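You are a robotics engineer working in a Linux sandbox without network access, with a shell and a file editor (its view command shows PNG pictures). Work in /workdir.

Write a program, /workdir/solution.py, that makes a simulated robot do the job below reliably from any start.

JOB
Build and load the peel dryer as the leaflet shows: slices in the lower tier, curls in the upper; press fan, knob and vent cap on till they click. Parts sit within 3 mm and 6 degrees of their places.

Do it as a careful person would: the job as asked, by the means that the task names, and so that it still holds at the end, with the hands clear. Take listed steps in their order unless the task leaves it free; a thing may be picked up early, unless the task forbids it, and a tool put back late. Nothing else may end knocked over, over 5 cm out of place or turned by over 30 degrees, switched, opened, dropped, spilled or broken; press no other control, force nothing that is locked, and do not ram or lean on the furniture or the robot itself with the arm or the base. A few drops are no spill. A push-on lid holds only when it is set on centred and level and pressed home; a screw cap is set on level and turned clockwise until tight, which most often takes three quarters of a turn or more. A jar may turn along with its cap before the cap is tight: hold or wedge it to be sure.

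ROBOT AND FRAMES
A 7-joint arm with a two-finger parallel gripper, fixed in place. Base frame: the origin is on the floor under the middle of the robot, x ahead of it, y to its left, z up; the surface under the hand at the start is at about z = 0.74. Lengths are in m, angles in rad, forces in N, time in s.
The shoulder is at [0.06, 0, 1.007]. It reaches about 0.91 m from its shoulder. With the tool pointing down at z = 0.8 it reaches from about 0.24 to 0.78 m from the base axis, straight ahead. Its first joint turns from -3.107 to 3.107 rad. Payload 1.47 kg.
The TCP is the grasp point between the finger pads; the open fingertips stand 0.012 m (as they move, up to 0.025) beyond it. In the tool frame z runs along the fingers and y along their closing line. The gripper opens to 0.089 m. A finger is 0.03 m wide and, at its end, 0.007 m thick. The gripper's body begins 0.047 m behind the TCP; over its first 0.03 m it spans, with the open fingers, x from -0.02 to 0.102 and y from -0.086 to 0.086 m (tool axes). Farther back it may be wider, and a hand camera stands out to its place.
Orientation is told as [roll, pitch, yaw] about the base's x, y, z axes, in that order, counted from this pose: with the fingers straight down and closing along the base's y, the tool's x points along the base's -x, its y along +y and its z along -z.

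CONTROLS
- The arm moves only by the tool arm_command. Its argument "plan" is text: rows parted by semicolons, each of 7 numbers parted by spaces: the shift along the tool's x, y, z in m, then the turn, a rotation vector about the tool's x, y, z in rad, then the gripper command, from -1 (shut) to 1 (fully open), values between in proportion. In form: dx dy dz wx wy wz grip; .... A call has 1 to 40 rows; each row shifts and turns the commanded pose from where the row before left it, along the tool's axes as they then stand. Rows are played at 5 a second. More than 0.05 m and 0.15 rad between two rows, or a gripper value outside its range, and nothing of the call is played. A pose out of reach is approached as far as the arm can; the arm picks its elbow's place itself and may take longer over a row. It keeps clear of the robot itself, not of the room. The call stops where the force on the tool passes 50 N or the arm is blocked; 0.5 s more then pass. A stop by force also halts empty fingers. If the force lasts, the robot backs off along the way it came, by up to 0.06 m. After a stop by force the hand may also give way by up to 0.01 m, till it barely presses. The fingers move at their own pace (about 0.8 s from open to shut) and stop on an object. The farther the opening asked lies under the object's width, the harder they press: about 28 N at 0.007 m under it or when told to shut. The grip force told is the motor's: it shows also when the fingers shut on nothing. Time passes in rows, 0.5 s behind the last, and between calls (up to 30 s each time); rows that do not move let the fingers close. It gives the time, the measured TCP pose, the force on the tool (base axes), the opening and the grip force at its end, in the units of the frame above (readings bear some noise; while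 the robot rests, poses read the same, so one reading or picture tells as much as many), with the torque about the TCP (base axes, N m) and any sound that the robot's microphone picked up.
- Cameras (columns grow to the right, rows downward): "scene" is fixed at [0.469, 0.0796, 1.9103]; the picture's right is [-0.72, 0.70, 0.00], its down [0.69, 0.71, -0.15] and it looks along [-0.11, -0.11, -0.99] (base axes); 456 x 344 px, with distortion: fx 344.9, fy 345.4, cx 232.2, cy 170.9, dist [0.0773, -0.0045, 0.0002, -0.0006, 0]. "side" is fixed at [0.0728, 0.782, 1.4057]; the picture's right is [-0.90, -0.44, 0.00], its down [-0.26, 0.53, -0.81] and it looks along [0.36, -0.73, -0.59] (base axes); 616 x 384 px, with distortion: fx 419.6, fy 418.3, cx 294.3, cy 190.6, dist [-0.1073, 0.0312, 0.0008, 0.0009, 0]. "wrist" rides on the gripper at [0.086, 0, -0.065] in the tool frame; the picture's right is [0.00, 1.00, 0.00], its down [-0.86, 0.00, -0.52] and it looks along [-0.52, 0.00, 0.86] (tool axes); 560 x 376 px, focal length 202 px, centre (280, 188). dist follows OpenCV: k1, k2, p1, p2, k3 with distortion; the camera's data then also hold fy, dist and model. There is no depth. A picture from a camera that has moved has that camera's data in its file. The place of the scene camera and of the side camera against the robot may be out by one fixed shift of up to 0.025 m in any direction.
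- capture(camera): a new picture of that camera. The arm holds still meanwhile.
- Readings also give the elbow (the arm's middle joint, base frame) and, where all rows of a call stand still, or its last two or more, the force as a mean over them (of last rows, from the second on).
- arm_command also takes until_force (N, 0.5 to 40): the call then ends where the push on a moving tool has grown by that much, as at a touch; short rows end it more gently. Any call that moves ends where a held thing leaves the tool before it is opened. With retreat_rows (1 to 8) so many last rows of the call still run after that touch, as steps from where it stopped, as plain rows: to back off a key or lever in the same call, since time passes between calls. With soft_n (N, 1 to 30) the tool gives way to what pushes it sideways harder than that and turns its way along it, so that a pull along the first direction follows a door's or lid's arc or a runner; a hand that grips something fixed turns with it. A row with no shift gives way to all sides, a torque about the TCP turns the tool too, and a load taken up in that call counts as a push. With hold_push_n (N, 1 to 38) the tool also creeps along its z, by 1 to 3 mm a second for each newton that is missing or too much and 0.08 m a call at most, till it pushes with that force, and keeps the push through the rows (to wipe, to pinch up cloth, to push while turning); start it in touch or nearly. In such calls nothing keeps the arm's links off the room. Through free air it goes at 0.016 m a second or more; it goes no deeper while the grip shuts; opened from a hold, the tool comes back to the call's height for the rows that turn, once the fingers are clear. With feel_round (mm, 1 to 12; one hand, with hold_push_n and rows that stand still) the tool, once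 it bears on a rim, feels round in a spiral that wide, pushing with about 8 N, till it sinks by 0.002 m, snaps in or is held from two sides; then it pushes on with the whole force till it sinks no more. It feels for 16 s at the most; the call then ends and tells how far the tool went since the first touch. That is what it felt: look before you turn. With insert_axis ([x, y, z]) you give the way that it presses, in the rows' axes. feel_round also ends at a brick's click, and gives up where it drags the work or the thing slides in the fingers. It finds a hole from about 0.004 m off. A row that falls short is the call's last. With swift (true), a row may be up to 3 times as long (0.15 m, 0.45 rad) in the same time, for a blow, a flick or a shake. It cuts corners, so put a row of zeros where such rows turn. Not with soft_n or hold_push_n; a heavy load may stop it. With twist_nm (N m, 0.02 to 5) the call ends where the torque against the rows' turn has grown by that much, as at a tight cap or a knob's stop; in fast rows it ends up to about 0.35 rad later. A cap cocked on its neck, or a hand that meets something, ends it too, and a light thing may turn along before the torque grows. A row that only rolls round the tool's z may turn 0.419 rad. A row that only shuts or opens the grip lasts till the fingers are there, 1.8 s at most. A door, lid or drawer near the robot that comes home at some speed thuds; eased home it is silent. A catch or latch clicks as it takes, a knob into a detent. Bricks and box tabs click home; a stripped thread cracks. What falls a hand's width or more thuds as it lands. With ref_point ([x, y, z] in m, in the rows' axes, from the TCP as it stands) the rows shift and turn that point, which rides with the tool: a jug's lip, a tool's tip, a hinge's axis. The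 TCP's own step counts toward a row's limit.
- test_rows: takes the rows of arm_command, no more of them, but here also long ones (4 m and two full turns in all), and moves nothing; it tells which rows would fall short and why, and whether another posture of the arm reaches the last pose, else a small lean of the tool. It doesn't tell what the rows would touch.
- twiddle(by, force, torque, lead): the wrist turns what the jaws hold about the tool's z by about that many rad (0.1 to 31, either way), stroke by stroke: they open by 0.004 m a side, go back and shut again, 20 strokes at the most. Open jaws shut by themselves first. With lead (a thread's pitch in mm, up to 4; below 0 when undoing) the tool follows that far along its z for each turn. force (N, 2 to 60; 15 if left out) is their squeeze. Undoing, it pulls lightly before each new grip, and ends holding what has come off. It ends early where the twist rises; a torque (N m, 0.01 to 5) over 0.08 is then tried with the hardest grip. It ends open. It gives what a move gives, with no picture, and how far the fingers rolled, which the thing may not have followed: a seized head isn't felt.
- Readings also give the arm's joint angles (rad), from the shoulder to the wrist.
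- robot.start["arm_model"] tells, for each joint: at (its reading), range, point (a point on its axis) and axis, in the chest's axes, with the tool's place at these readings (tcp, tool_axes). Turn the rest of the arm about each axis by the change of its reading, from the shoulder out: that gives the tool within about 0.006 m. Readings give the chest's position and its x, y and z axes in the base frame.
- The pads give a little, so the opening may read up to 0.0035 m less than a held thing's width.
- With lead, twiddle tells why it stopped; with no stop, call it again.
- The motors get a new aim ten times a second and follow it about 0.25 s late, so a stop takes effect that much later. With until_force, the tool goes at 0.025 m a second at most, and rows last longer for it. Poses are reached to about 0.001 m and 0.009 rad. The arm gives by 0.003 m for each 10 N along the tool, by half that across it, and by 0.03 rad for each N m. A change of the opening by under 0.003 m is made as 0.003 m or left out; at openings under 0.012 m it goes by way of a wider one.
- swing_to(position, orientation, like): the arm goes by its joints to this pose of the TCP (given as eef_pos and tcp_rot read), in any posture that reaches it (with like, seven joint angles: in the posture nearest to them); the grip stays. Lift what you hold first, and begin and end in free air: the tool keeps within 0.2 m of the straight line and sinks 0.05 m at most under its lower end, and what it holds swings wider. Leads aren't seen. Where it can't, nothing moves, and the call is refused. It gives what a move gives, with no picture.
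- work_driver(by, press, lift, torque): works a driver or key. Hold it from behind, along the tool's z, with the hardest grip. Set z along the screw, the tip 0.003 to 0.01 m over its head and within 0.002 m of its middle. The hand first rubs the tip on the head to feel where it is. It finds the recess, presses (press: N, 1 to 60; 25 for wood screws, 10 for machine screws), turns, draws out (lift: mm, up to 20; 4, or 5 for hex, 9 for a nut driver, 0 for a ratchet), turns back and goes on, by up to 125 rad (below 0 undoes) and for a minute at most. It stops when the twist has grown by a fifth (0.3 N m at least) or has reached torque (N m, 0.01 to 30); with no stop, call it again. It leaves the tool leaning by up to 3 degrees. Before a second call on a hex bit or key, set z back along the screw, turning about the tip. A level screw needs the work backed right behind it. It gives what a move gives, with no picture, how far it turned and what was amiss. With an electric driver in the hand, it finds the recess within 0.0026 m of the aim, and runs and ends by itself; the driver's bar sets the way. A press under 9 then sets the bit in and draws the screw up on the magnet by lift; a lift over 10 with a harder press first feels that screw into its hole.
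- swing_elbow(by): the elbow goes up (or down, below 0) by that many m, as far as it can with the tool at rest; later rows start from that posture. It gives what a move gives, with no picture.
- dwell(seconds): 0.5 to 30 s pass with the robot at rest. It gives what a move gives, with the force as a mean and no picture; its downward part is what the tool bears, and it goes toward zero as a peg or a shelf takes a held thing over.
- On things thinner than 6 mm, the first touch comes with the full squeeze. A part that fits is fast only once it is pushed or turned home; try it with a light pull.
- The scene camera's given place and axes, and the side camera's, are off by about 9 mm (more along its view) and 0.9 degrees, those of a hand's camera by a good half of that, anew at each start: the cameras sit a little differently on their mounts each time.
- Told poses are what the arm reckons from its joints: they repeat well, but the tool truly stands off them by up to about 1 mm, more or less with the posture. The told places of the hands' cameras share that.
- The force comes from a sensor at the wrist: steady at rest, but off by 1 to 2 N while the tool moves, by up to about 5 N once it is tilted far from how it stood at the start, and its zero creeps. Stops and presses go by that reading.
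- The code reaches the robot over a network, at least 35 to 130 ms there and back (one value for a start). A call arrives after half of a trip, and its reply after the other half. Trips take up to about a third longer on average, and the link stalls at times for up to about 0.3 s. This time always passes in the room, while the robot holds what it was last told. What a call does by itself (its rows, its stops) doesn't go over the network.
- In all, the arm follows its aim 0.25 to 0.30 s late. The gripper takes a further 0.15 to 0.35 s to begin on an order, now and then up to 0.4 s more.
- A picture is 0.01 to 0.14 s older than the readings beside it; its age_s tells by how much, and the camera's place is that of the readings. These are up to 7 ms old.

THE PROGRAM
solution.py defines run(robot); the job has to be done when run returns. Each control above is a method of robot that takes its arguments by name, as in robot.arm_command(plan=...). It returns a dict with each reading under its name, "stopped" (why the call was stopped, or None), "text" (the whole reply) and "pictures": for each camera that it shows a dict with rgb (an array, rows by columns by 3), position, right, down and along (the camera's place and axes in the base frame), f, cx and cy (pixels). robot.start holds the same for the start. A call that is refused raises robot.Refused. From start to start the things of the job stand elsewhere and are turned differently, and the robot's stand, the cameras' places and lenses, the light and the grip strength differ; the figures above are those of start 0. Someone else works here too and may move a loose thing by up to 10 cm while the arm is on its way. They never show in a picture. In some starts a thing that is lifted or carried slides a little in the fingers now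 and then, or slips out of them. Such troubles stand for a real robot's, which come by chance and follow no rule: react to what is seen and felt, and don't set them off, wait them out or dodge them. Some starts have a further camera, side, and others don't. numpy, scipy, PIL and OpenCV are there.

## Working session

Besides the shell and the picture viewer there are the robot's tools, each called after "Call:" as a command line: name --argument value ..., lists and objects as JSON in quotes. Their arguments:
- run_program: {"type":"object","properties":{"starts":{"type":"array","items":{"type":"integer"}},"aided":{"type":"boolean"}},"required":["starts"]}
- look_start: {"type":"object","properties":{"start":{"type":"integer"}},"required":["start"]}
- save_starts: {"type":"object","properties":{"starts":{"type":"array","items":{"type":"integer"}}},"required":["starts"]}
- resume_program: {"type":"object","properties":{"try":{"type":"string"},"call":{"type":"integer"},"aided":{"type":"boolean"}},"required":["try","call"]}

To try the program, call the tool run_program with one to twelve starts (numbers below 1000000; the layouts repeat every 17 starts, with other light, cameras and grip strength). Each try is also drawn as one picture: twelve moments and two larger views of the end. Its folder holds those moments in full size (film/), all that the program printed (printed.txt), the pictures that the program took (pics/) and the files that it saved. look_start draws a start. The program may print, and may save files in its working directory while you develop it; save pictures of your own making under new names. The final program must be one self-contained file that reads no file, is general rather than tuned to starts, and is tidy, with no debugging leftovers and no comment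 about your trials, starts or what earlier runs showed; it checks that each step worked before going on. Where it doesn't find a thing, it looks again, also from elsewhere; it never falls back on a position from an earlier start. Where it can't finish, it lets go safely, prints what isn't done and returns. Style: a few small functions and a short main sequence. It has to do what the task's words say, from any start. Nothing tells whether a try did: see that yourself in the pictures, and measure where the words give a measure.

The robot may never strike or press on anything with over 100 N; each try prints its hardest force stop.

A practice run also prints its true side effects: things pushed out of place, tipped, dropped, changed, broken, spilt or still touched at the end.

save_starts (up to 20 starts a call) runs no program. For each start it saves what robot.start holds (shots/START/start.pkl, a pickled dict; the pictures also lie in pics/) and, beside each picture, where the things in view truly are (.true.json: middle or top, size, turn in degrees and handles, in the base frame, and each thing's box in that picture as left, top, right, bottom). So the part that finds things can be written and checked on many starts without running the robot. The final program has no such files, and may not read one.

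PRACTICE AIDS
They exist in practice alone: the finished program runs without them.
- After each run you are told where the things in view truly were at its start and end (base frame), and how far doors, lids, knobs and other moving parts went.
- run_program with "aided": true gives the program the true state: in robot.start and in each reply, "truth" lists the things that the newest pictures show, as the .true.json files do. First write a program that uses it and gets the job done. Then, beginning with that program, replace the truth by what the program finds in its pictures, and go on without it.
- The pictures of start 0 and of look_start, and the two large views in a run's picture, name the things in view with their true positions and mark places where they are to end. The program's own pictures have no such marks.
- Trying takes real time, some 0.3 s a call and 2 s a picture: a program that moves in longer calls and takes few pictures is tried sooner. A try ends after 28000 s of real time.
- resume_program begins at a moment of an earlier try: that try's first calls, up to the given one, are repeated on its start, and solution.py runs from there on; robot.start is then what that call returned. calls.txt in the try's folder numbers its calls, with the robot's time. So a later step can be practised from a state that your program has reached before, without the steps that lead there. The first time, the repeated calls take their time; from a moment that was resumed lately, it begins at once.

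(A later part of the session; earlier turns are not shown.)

View /workdir/v/a.png

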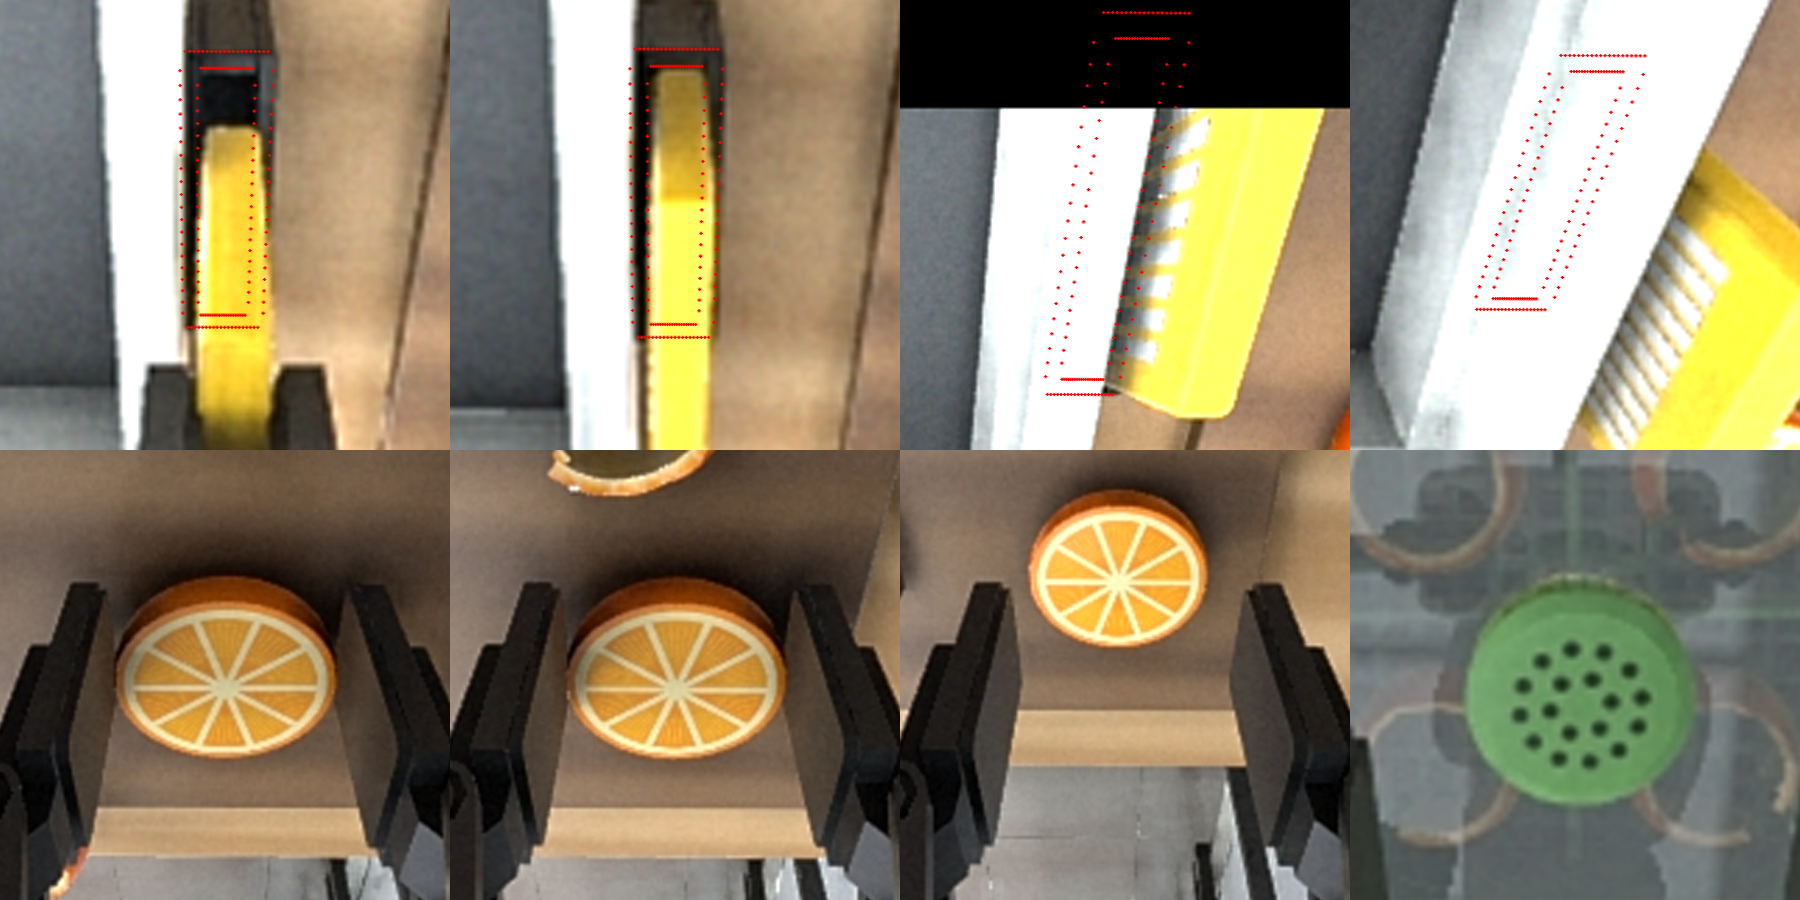

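```bash
cd /workdir && ls && cat lib.py mv.py kin.py
```

```text
cal3.pkl
edge.py
kin.py
lib.py
m1.py
m2.py
m3.py
m4.py
m5.py
montage.py
mv.py
pics
runs
shots
show.py
solution.py
start0
t.py
v
import numpy as np, cv2, pickle, time
from scipy.spatial.transform import Rotation as Rot
R0=np.diag([-1.,1,-1])
def rot_of(r): return Rot.from_euler('xyz',r).as_matrix()@R0
def rpy_of(R): return Rot.from_matrix(R@R0.T).as_euler('xyz')
def camR(p): return np.array([p['right'],p['down'],p['along']],float)
def Kd(p): return np.array([[p['f'],0,p['cx']],[0,p.get('fy',p['f']),p['cy']],[0,0,1.]]),np.array(p.get('dist',np.zeros(5)),float)
def project(p,X):
    X=np.asarray(X,float); c=(X.reshape(-1,3)-p['position'])@camR(p).T
    K,d=Kd(p)
    x=c[:,0]/c[:,2];y=c[:,1]/c[:,2];r2=x*x+y*y
    k=1+d[0]*r2+d[1]*r2*r2+d[4]*r2**3
    u=x*k+2*d[2]*x*y+d[3]*(r2+2*x*x);v=y*k+d[2]*(r2+2*y*y)+2*d[3]*x*y
    return np.stack([K[0,0]*u+K[0,2],K[1,1]*v+K[1,2]],-1).reshape(X.shape[:-1]+(2,))
def ray(p,uv):
    K,d=Kd(p); n=cv2.undistortPoints(np.asarray(uv,float).reshape(-1,1,2),K,d).reshape(-1,2)
    r=np.c_[n,np.ones(len(n))]@camR(p); return r/np.linalg.norm(r,axis=1)[:,None]
def onz(p,uv,z):
    r=ray(p,uv); return p['position']+r*((z-p['position'][2])/r[:,2])[:,None]
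def tri(ps,uvs):
    A=np.zeros((3,3));b=np.zeros(3)
    for p,uv in zip(ps,uvs):
        r=ray(p,uv)[0];M=np.eye(3)-np.outer(r,r);A+=M;b+=M@p['position']
    return np.linalg.solve(A,b)
class Arm:
    def __init__(s,robot):
        s.r=robot; s.last=robot.start; s.p=np.array(s.last['eef_pos'],float); s.R=rot_of(s.last['tcp_rot']); s.g=1.0; s.log=[]
    def rows(s,p,R,g=None,step=0.045,ang=0.14):
        g=s.g if g is None else g
        rv=Rot.from_matrix(s.R.T@R).as_rotvec(); d=np.asarray(p)-s.p
        n=max(1,int(np.ceil(max(np.linalg.norm(d)/step,np.linalg.norm(rv)/ang))))
        out=[]
        for i in range(n):
            out.append(np.r_[s.R.T@d/n,rv/n,g]); s.R=s.R@Rot.from_rotvec(rv/n).as_matrix()
        s.p=np.array(p,float); s.g=g
        return out
    def play(s,rows,**k):
        for i in range(0,len(rows),40):
            s.last=s.r.arm_command(plan=';'.join(' '.join('%.5f'%v for v in r) for r in rows[i:i+40]),**k)
        return s.last
    def go(s,p,R=None,g=None,step=0.045,**k):
        R=s.R if R is None else R
        o=s.play(s.rows(p,R,g,step),**k)
        e=np.array(o['eef_pos'])-s.p
        print('go',np.round(p,4),'err',np.round(e*1000,1),'rot',np.round(Rot.from_matrix(s.R.T@rot_of(o['tcp_rot'])).as_rotvec(),3),o['stopped'],o['force'],list(o['pictures']) if 'pictures' in o else None)
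        return o
    def shot(s,name,cam='wrist'):
        o=s.r.capture(camera=cam); p=dict(o['pictures'][cam]); p['eef_pos']=s.last['eef_pos'];p['tcp_rot']=s.last['tcp_rot'];p['name']=name;p['truth']=o.get('truth')
        s.log.append(p); pickle.dump(s.log,open('shots.pkl','wb')); return p
CAM=np.array([0.086,0,-0.065]); CAX=np.array([[0,1,0],[-0.857,0,-0.5154],[-0.5154,0,0.857]])
def look(target,along,dist,right):
    along=np.array(along,float);along/=np.linalg.norm(along)
    right=np.array(right,float);right-=along*(right@along);right/=np.linalg.norm(right)
    C=np.array([right,np.cross(along,right),along])
    R=Rot.from_matrix(C.T@CAX).as_matrix()
    return np.array(target)-along*dist-R@CAM,R
def Rz(a): return Rot.from_euler('z',a).as_matrix()
def goyaw(a,p,yaw,tilt=0.,g=None,**k):
    """yaw is wrapped to the wrist's range; tilt is about the tool's y"""
    az=np.arctan2(p[1],p[0]); yaw=az+(yaw-az)%(2*np.pi)
    if not hasattr(a,'yaw'):
        az0=np.arctan2(a.p[1],a.p[0]); y=np.arctan2(-a.R[1,0],-a.R[0,0]); a.yaw=az0+(y-az0)%(2*np.pi); a.tilt=0.
    n=max(1,int(np.ceil(max(np.linalg.norm(p-a.p)/0.045,np.hypot(yaw-a.yaw,tilt-a.tilt)/0.135))))
    p0=a.p.copy();rows=[]
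    for i in range(1,n+1):
        t=i/n; R=Rz(a.yaw+(yaw-a.yaw)*t)@Rot.from_euler('y',a.tilt+(tilt-a.tilt)*t).as_matrix()@R0
        rows+=a.rows(p0+(np.array(p)-p0)*t,R,g,0.05,0.15)
    a.yaw=yaw;a.tilt=tilt
    o=a.play(rows+[np.r_[np.zeros(6),a.g]]*k.pop('still',1),**k)
    print('go',np.round(p,4),round(yaw,2),'err',np.round((np.array(o['eef_pos'])-a.p)*1000,1),'rot',np.round(Rot.from_matrix(a.R.T@rot_of(o['tcp_rot'])).as_rotvec(),3),o['stopped'],o['force'],o['joint angles'])
    return o
class Kin:
    def __init__(s,start):
        s.m={k:np.array(v,float) for k,v in start['arm_model'].items()}; s.o=np.array(start['chest position'])
    def fk(s,q):
        m=s.m;R=np.eye(3);t=np.zeros(3);ax=[];pt=[]
        for a,p,d in zip(m['axis'],m['point'],q-m['at']):
            ax.append(R@a);pt.append(R@p+t)
            Q=Rot.from_rotvec(a*d).as_matrix();t=t+R@(p-Q@p);R=R@Q
        p=R@m['tcp']+t;ax=np.array(ax)
        return p+s.o,R@m['tool_axes'].T,np.r_[np.cross(ax,p-np.array(pt)).T,ax.T]
    def ik(s,p,R):
        az=np.arctan2(p[1],p[0]-0.06);yaw=np.arctan2(-R[0,1],R[1,1])
        q=np.array([az,0.3,0,2.0,0,0.9,(az-yaw)%(2*np.pi)-np.pi])
        for _ in range(60):
            p1,R1,J=s.fk(q);e=np.r_[p-p1,Rot.from_matrix(R@R1.T).as_rotvec()]
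            J=np.delete(J,2,1);dq=np.linalg.solve(J.T@J+1e-4*np.eye(6),J.T@e)
            q=q+np.insert(dq,2,0)*min(1,0.3/max(np.abs(dq).max(),1e-9))
            if np.abs(e).max()<1e-4: return q
def swing(a,K,p,yaw,tilt=0.):
    R=Rz(yaw)@Rot.from_euler('y',tilt).as_matrix()@R0;p=np.array(p,float);q=K.ik(p,R);t=a.last['time']
    o=a.last=a.r.swing_to(position=list(map(float,p)),orientation=list(map(float,rpy_of(R))),like=list(map(float,q)))
    a.p=p;a.R=R
    print('swing',p,yaw,'dt',round(o['time']-t,1),'err',np.round((np.array(o['eef_pos'])-p)*1000,1),np.round(Rot.from_matrix(R.T@rot_of(o['tcp_rot'])).as_rotvec(),3),q.round(2),np.round(o['joint angles'],2))
    return o
```

```bash
cd /workdir && cat edge.py m1.py m3.py m5.py show.py montage.py; tail -n 120 solution.py
```

```text
from show import *
from scipy.optimize import least_squares
from scipy.ndimage import map_coordinates, gaussian_filter1d
def fix(p,d):
    q=dict(p); C=camR(p); u,_,v=np.linalg.svd(C); C=u@v
    q['position']=p['position']+C.T@d[:3]
    C=Rot.from_rotvec(d[3:6]).as_matrix().T@C
    q['right'],q['down'],q['along']=C
    if len(d)>6: q['f']=p['f']*(1+d[6])
    return q
def Rz(a): return Rot.from_euler('z',a).as_matrix()
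def seg(a,b,n,m=0.06):
    t=np.linspace(m,1-m,n)[:,None]; a=np.array(a,float);b=np.array(b,float)
    return np.c_[a+(b-a)*t,np.tile((b-a)/np.linalg.norm(b-a),(n,1))]
def rect(x0,x1,y0,y1,z,n=20):
    c=[(x0,y0,z),(x1,y0,z),(x1,y1,z),(x0,y1,z)]
    return np.vstack([seg(c[i],c[(i+1)%4],n) for i in range(4)])
def sq(h,z,n=20): return rect(-h,h,-h,h,z,n)
def circ(r,z,n=32,c=(0,0)):
    a=np.arange(n)*2*np.pi/n
    return np.c_[c[0]+r*np.cos(a),c[1]+r*np.sin(a),z+0*a,-np.sin(a),np.cos(a),0*a]
def place(E,x,y,z,yaw):
    R=Rz(yaw); return np.c_[E[:,:3]@R.T+[x,y,z],E[:,3:]@R.T]
def hidden(o,X,boxes):
    h=np.zeros(len(X),bool); d=o-X
    for lo,hi in boxes:
        lo=np.array(lo)+3e-4;hi=np.array(hi)-3e-4
        with np.errstate(all='ignore'):
            t0=(lo-X)/d;t1=(hi-X)/d
        a=np.minimum(t0,t1).max(1);b=np.maximum(t0,t1).min(1)
        h|=(b>np.maximum(a,0))&(a<1)
    return h
FM=np.zeros((376,560),np.uint8)
cv2.fillPoly(FM,[np.array([[180,222],[206,222],[215,265],[190,345],[370,345],[355,265],[370,222],[396,222],[445,300],[540,376],[30,376],[130,300]])],1)
def measure(p,E,w=3,mask=FM):
    uv=project(p,E[:,:3]); t=project(p,E[:,:3]+1e-4*E[:,3:])-uv; t/=np.linalg.norm(t,axis=1)[:,None]; n=np.c_[t[:,1],-t[:,0]]
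    s=np.arange(-w-2,w+2.01,0.25); H,W=p['rgb'].shape[:2]
    ok=(uv[:,0]>w+3)&(uv[:,0]<W-w-4)&(uv[:,1]>w+3)&(uv[:,1]<H-w-4)&((E[:,:3]-p['position'])@p['along']>0.02)
    ok&=mask[np.clip(uv[:,1],0,H-1).astype(int),np.clip(uv[:,0],0,W-1).astype(int)]==0
    im=p['rgb'].astype(np.float32); prof=0
    for k in (-1,0,1):
        P=(uv[:,None]+s[None,:,None]*n[:,None]+k*t[:,None]).astype(np.float32)
        prof=prof+cv2.remap(im,P[...,0],P[...,1],cv2.INTER_CUBIC)/3
    g=np.linalg.norm(gaussian_filter1d(prof,2.4,axis=1,order=1),axis=2)*4
    g[:,:7]=0;g[:,-7:]=0
    i=np.clip(g.argmax(1),8,len(s)-9); r=np.arange(len(i)); a,b,c=g[r,i-1],g[r,i],g[r,i+1]
    ok&=(b>4)&(b>=a)&(b>=c)
    off=s[i]+0.25*0.5*(a-c)/np.minimum(a-2*b+c,-1e-6)
    return uv+off[:,None]*n,n,ok,b
def fit(views,model,x0,free,d0,dfree,ws=(6,4,2,1.5),verbose=True):
    """model(x)->(edges local, boxes); x has x,y,z,yaw"""
    x=dict(x0);d=np.array(d0,float)
    def un(v):
        xx=dict(x);xx.update(zip(free,v));dd=d.copy();dd[dfree]=v[len(free):];return xx,dd
    for w in ws:
        E,boxes=model(x);Wd=place(E,x['x'],x['y'],x['z'],x['yaw']);obs=[]
        for p in views:
            q=fix(p,d);m,n,ok,b=measure(q,Wd,w)
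            ok&=~hidden((q['position']-[x['x'],x['y'],x['z']])@Rz(x['yaw']),E[:,:3],boxes)
            obs.append((m[ok],n[ok],ok))
        def res(v,sep=False):
            xx,dd=un(v);Wd=place(model(xx)[0],xx['x'],xx['y'],xx['z'],xx['yaw'])
            r=[((project(fix(p,dd),Wd[ok,:3])-m)*n).sum(1) for p,(m,n,ok) in zip(views,obs)]
            return r if sep else np.concatenate(r)
        s=least_squares(res,np.r_[[x[k] for k in free],d[dfree]],loss='cauchy',f_scale=w/5,x_scale=1e-3)
        r=res(s.x,True);x,d=un(s.x)
    if verbose: print({k:round(float(x[k])*(1000 if k!='yaw' else 57.296),2) for k in free},'d',np.round(d*1000,2),'med',[round(float(np.median(np.abs(a))),2) for a in r if len(a)])
    return x,d,r,obs
def overlay(p,Wd,X,half,out=600,gain=1.5):
    im=crop(p,X,half,out,gain);u,v=project(p,X); dd=(np.array(X)-p['position'])@p['along']; s=out/(2*half*p['f']/dd)
    for a in (project(p,Wd[:,:3])-[u,v])*s+out/2:
        if abs(a).max()<5000: cv2.circle(im,(int(a[0]*16),int(a[1]*16)),16,(0,0,255),-1,cv2.LINE_AA,4)
    return im
def ortho(p,x,z,x0,x1,y0,y1,s=5,gain=1.5,grid=10):
    X,Y=np.meshgrid(np.arange(x0,x1,1/s),np.arange(y1,y0,-1/s))
    P=np.stack([X/1000,Y/1000,z+0*X],-1)@Rz(x['yaw']).T+[x['x'],x['y'],x['z']]
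    uv=project(p,P).astype(np.float32);im=cv2.remap(bgr(p,gain),uv[...,0],uv[...,1],cv2.INTER_CUBIC)
    for a in range(int(np.ceil(x0/grid))*grid,int(x1),grid):
        for b in range(int(np.ceil(y0/grid))*grid,int(y1),grid):
            cv2.circle(im,(int((a-x0)*s),int((y1-b)*s)),1,(0,0,255),-1)
        cv2.putText(im,str(a),(int((a-x0)*s)-8,10),0,0.35,(0,255,255))
    for b in range(int(np.ceil(y0/grid))*grid,int(y1),grid): cv2.putText(im,str(b),(0,int((y1-b)*s)+3),0,0.35,(0,255,255))
    return im
from edge import *
L=load('003_start0')
def walls(o,i,z0,z1): return [((-o,-o,z0),(o,-i,z1)),((-o,i,z0),(o,o,z1)),((-o,-o,z0),(-i,o,z1)),((i,-o,z0),(o,o,z1))]
def base0(x): return np.vstack([sq(x['fi'],x['fz'])]),walls(0.07,0.064,0,0.072)
def base(x):
    return np.vstack([sq(x['o'],x['h']),sq(x['i'],x['h']),sq(x['fi'],x['fz'])]),walls(x['o'],x['i'],0,x['h'])
x=dict(x=0.4637,y=-0.0202,z=0.74,yaw=np.radians(-88),o=0.07,i=0.064,h=0.072,fi=0.058,fz=0.02,mr=0.009,mz=0.024)
if __name__=='__main__':
    V=L[:23]
    x,d,r,obs=fit(V,base0,x,['x','y','yaw','fz'],np.zeros(7),[0,1,3,4],ws=(9,6,4))
    x,d,r,obs=fit(V,base,x,['x','y','yaw','fz','fi'],d,[0,1,2,3,4,5],ws=(4,3,2,1.5))
    x,d,r,obs=fit(V,base,x,['x','y','yaw','fz','fi','o','i'],d,[0,1,2,3,4,5],ws=(2,1.5))
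    pickle.dump((x,d),open('cal3.pkl','wb'))
    x,d,r,obs=fit(V,base,x,['x','y','yaw','fz','fi','o','i'],d,[0,1,2,3,4,5,6],ws=(2,1.5))
    ims=[overlay(fix(L[i],d),place(base(x)[0],x['x'],x['y'],x['z'],x['yaw']),[x['x'],x['y'],0.79],0.12) for i in (0,4,13)]
    montage(ims,3,1,'v/a.png')
from m1 import *
M=np.array([0.0862,0,-0.0645]);a=np.radians(31.1);CA=np.array([[0,1,0],[-np.cos(a),0,-np.sin(a)],[-np.sin(a),0,np.cos(a)]])
def viaeef(p):
    q=dict(p);R=rot_of(p['tcp_rot']);q['position']=p['eef_pos']+R@M;q['right'],q['down'],q['along']=CA@R.T;return q
d=np.array([-3.64,0.42,-2.63,-13.54,0.73,-5.63])/1000
V=[fix(viaeef(p),d) for p in L]
xb=dict(x=0.46352,y=-0.02044,z=0.74,yaw=np.radians(-88.4))
Z=np.zeros(6)
def W(x,p): return Rz(x['yaw'])@np.array(p)+[x['x'],x['y'],x['z']]
def ov(i,model,x,c,half,out=450,gain=1.5): return overlay(V[i],place(model(x)[0],x['x'],x['y'],x['z'],x['yaw']),W(x,c),half,out,gain)
HB=walls(0.07,0.064,0,0.072)
from m3 import *
def loadv(run,d=d):
    return [fix(viaeef(p),d) for p in load(run)]
from lib import *
from montage import montage
def load(run): return pickle.load(open(f'runs/{run}/shots.pkl','rb'))
def bgr(p,gain=1.5): return np.clip(p['rgb'][...,::-1]*float(gain),0,255).astype(np.uint8)
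def crop(p,X,half,out=400,gain=1.5):
    u,v=project(p,X); d=(np.array(X)-p['position'])@p['along']; h=half*p['f']/d; s=out/(2*h)
    M=np.array([[s,0,out/2-s*u],[0,s,out/2-s*v]])
    return cv2.warpAffine(bgr(p,gain),M,(out,out),flags=cv2.INTER_CUBIC)
import sys,cv2,numpy as np
def montage(files,cols,scale=1,out='v/m.png',labels=None):
    ims=[cv2.imread(f) if isinstance(f,str) else f for f in files]
    h=max(i.shape[0] for i in ims);w=max(i.shape[1] for i in ims)
    rows=(len(ims)+cols-1)//cols
    M=np.zeros((int(h*scale)*rows,int(w*scale)*cols,3),np.uint8)
    for k,i in enumerate(ims):
        i=cv2.resize(i,(int(i.shape[1]*scale),int(i.shape[0]*scale)),interpolation=cv2.INTER_CUBIC if scale>1 else cv2.INTER_AREA)
        if labels: cv2.putText(i,str(labels[k]),(4,14),0,0.5,(0,255,255),1)
        r,c=divmod(k,cols)
        M[r*int(h*scale):r*int(h*scale)+i.shape[0],c*int(w*scale):c*int(w*scale)+i.shape[1]]=i
    cv2.imwrite(out,M)
if __name__=='__main__':
    montage(sys.argv[4:],int(sys.argv[2]),float(sys.argv[3]),sys.argv[1],[f[-22:] for f in sys.argv[4:]])
        s.p=np.array(p,float); s.g=g
        return out
    def play(s,rows,**k):
        for i in range(0,len(rows),40):
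            s.last=s.r.arm_command(plan=';'.join(' '.join('%.5f'%v for v in r) for r in rows[i:i+40]),**k)
        return s.last
    def go(s,p,R=None,g=None,step=0.045,**k):
        R=s.R if R is None else R
        o=s.play(s.rows(p,R,g,step),**k)
        e=np.array(o['eef_pos'])-s.p
        print('go',np.round(p,4),'err',np.round(e*1000,1),'rot',np.round(Rot.from_matrix(s.R.T@rot_of(o['tcp_rot'])).as_rotvec(),3),o['stopped'],o['force'],list(o['pictures']) if 'pictures' in o else None)
        return o
    def shot(s,name,cam='wrist'):
        o=s.r.capture(camera=cam); p=dict(o['pictures'][cam]); p['eef_pos']=s.last['eef_pos'];p['tcp_rot']=s.last['tcp_rot'];p['name']=name;p['truth']=o.get('truth')
        s.log.append(p); pickle.dump(s.log,open('shots.pkl','wb')); return p
CAM=np.array([0.086,0,-0.065]); CAX=np.array([[0,1,0],[-0.857,0,-0.5154],[-0.5154,0,0.857]])
def look(target,along,dist,right):
    along=np.array(along,float);along/=np.linalg.norm(along)
    right=np.array(right,float);right-=along*(right@along);right/=np.linalg.norm(right)
    C=np.array([right,np.cross(along,right),along])
    R=Rot.from_matrix(C.T@CAX).as_matrix()
    return np.array(target)-along*dist-R@CAM,R
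def Rz(a): return Rot.from_euler('z',a).as_matrix()
def goyaw(a,p,yaw,tilt=0.,g=None,**k):
    """yaw is wrapped to the wrist's range; tilt is about the tool's y"""
    az=np.arctan2(p[1],p[0]); yaw=az+(yaw-az)%(2*np.pi)
    if not hasattr(a,'yaw'):
        az0=np.arctan2(a.p[1],a.p[0]); y=np.arctan2(-a.R[1,0],-a.R[0,0]); a.yaw=az0+(y-az0)%(2*np.pi); a.tilt=0.
    n=max(1,int(np.ceil(max(np.linalg.norm(p-a.p)/0.045,np.hypot(yaw-a.yaw,tilt-a.tilt)/0.135))))
    p0=a.p.copy();rows=[]
    for i in range(1,n+1):
        t=i/n; R=Rz(a.yaw+(yaw-a.yaw)*t)@Rot.from_euler('y',a.tilt+(tilt-a.tilt)*t).as_matrix()@R0
        rows+=a.rows(p0+(np.array(p)-p0)*t,R,g,0.05,0.15)
    a.yaw=yaw;a.tilt=tilt
    o=a.play(rows+[np.r_[np.zeros(6),a.g]]*k.pop('still',1),**k)
    print('go',np.round(p,4),round(yaw,2),'err',np.round((np.array(o['eef_pos'])-a.p)*1000,1),'rot',np.round(Rot.from_matrix(a.R.T@rot_of(o['tcp_rot'])).as_rotvec(),3),o['stopped'],o['force'],o['joint angles'])
    return o
class Kin:
    def __init__(s,start):
        s.m={k:np.array(v,float) for k,v in start['arm_model'].items()}; s.o=np.array(start['chest position'])
    def fk(s,q):
        m=s.m;R=np.eye(3);t=np.zeros(3);ax=[];pt=[]
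        for a,p,d in zip(m['axis'],m['point'],q-m['at']):
            ax.append(R@a);pt.append(R@p+t)
            Q=Rot.from_rotvec(a*d).as_matrix();t=t+R@(p-Q@p);R=R@Q
        p=R@m['tcp']+t;ax=np.array(ax)
        return p+s.o,R@m['tool_axes'].T,np.r_[np.cross(ax,p-np.array(pt)).T,ax.T]
    def ik(s,p,R):
        az=np.arctan2(p[1],p[0]-0.06);yaw=np.arctan2(-R[0,1],R[1,1])
        q=np.array([az,0.3,0,2.0,0,0.9,(az-yaw)%(2*np.pi)-np.pi])
        for _ in range(60):
            p1,R1,J=s.fk(q);e=np.r_[p-p1,Rot.from_matrix(R@R1.T).as_rotvec()]
            J=np.delete(J,2,1);dq=np.linalg.solve(J.T@J+1e-4*np.eye(6),J.T@e)
            q=q+np.insert(dq,2,0)*min(1,0.3/max(np.abs(dq).max(),1e-9))
            if np.abs(e).max()<1e-4: return q
def swing(a,K,p,yaw,tilt=0.):
    R=Rz(yaw)@Rot.from_euler('y',tilt).as_matrix()@R0;p=np.array(p,float);q=K.ik(p,R);t=a.last['time']
    o=a.last=a.r.swing_to(position=list(map(float,p)),orientation=list(map(float,rpy_of(R))),like=list(map(float,q)))
    a.p=p;a.R=R
    print('swing',p,yaw,'dt',round(o['time']-t,1),'err',np.round((np.array(o['eef_pos'])-p)*1000,1),np.round(Rot.from_matrix(R.T@rot_of(o['tcp_rot'])).as_rotvec(),3),q.round(2),np.round(o['joint angles'],2))
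    return o
def tip(w): return 0.012+np.sqrt(0.055**2-(w/2-0.009)**2)-0.042
def run(robot):
    a=Arm(robot);K=Kin(robot.start);D=np.radians;B=np.array([0.46352,-0.02044,0.74]);by=D(-88.4)
    def rep(tag,o):
        extra=[l for l in o['text'].split('\n') if l.split(':')[0] not in ('time','eef_pos','tcp_rot','force','torque','opening','grasp_force','joint angles','elbow','chest position','chest axes') and not l.startswith('joints')]
        print(' ',tag,o['eef_pos'],o['force'],o['opening'],o['grasp_force'],[e[:110] for e in extra],[k for k in o if k not in robot.start])
    def sw(p,yaw,tilt=0.):
        R=Rz(yaw)@Rot.from_euler('y',tilt).as_matrix()@R0;p=np.array(p,float);q=K.ik(p,R)
        a.last=a.r.swing_to(position=list(map(float,p)),orientation=list(map(float,rpy_of(R))),like=list(map(float,q)));a.p=p;a.R=R
    def mv(p,step=0.03): return a.play(a.rows(p,a.R,None,step))
    def grip(w):
        a.g=max(-1,w/0.0445-1);return a.play([np.r_[np.zeros(6),a.g]]*2)
    def down(d,f,step=0.001):
        o=a.play([np.r_[a.R.T@[0,0,-step],0,0,0,a.g]]*int(d/step),until_force=f);a.p[2]=o['eef_pos'][2];return o
    def pick(name,c,ztip,yaw,w,ask,e=0.,tilt=0.):
        print(name);u=np.array([np.cos(yaw),np.sin(yaw),0]);c=np.array([c[0],c[1],ztip])
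        p=c+e*u+tip(w)*np.array([np.sin(tilt)*u[0],np.sin(tilt)*u[1],np.cos(tilt)])
        if tilt==0:
            sw(p+[0,0,0.07]+0.07*u*(np.hypot(*(p+0.07*u)[:2])<0.72),yaw,tilt);a.shot(name+'_top')
        sw(p+[0,0,0.05],yaw,tilt);grip(w+0.016);a.shot(name+'_pre')
        mv(p,0.015);rep('grip',grip(ask));a.shot(name+'_grip');mv(p+[0,0,0.04],0.01);a.shot(name+'_lift');mv([p[0]*0.9,p[1]*0.9,0.96]) if tilt else mv([p[0],p[1],0.96])
        return a.R.T@(c-p)
    def over(name,off,loc,yaw,h,tilt=0.):
        R=Rz(yaw)@Rot.from_euler('y',tilt).as_matrix()@R0;p=B+Rz(by)@np.array(loc)-R@off
        sw([p[0],p[1],0.97],yaw,tilt);a.shot(name+'_high');mv(p+[0,0,h]);a.shot(name+'_over');return p
    def leave(name,w):
        rep('open',grip(w));mv(a.p+[0,0,0.05],0.02);a.shot(name+'_done');mv([a.p[0],a.p[1],0.98])
    off=pick('filter',(0.568,-0.431),0.802-0.010,D(180),0.008,0)
    p=over('filter',off,(0.078,0,0.072),by+D(270),0.03);mv(p+[0,0,0.02]);rep('down',down(0.019,3));leave('filter',0.014)
    off=pick('knob',(0.54007,-0.21522),0.748+0.004,D(180),0.026,0)
    p=over('knob',off,(0.038,-0.097,0.024+0.004),by+D(90)+np.pi,0.03);mv(p+[0,0,0.016])
    for f in (3,5,10,10,10): rep('down',down(0.016,f,0.0005))
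    leave('knob',0.04)
    off=pick('fan',(0.6757,-0.33156),0.74+0.011,D(150),0.018,0)
    p=over('fan',off,(0,0,0.024+0.011),by+D(270),0.03);mv(p+[0,0,0.016])
    for f in (3,5,10,10,10): rep('down',down(0.016,f,0.0005))
    leave('fan',0.03)
    off=pick('guard',(0.35116,0.17477),0.748+0.005,D(-93.73+270),0.018,0)
    p=over('guard',off,(0,0,0.072+0.005),by+D(270),0.02);mv(p+[0,0,0.004]);rep('down',down(0.04,3));leave('guard',0.03)
    off=pick('tier',(0.52054,0.16368),0.748+0.017,D(-93.66+270),0.016,0)
    p=over('tier',off,(0,0,0.072+0.017),by+D(270),0.02);mv(p+[0,0,0.004]);rep('down',down(0.015,3,0.0005));leave('tier',0.03)
    zt=0.068
    for k,(y,q) in enumerate(((-0.186,45),(-0.266,135),(-0.346,225),(-0.426,315))):
        yaw=by+D(q+(180 if q<180 else 0));e=0.010*(1 if q<180 else -1)
        off=pick('slice',(0.363,y),0.756,D(180),0.05,0.047,e)
        p=over('slice',off,(0.0438*np.cos(D(q)),0.0438*np.sin(D(q)),zt+0.016),yaw,0.045);mv(p+[0,0,0.03]);rep('down',down(0.03,3));leave('slice',0.054)
    off=pick('tier',(0.362,0.344),0.748+0.017,D(-94+270),0.016,0)
    p=over('tier',off,(0,0,zt+0.04+0.017),by+D(270),0.02);mv(p+[0,0,0.004]);rep('down',down(0.015,3,0.0005));leave('tier',0.03)
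    zt=0.104
    for c,gap,q in (((0.425,-0.196),179,45),((0.296,-0.288),296,135),((0.497,-0.335),136,225),((0.432,-0.415),128,315)):
        yaw=by+D(q+(180 if q<180 else 0));e=0.007*(1 if q<180 else -1)
        off=pick('curl',c,0.753,D(gap if 60<gap<240 else gap-180),0.04,0.036,e)
        p=over('curl',off,(0.0438*np.cos(D(q)),0.0438*np.sin(D(q)),zt+0.016),yaw,0.045);mv(p+[0,0,0.03]);rep('down',down(0.03,3));leave('curl',0.045)
    off=pick('lid',(0.52973,0.3764),0.748+0.012,D(7.98+180),0.032,0)
    p=over('lid',off,(0,0,zt+0.04+0.012),by+D(270),0.02);mv(p+[0,0,0.004]);rep('down',down(0.015,3,0.0005));leave('lid',0.045)
    off=pick('cap',(0.736,-0.41),0.74+0.0115,D(150),0.038,0,0,D(20))
    p=over('cap',off,(0,0,zt+0.036+0.022+0.0115),by+D(270),0.02,D(20));mv(p+[0,0,0.004])
    for f in (3,5,10,10,10): rep('down',down(0.016,f,0.0005))
    leave('cap',0.05)
```

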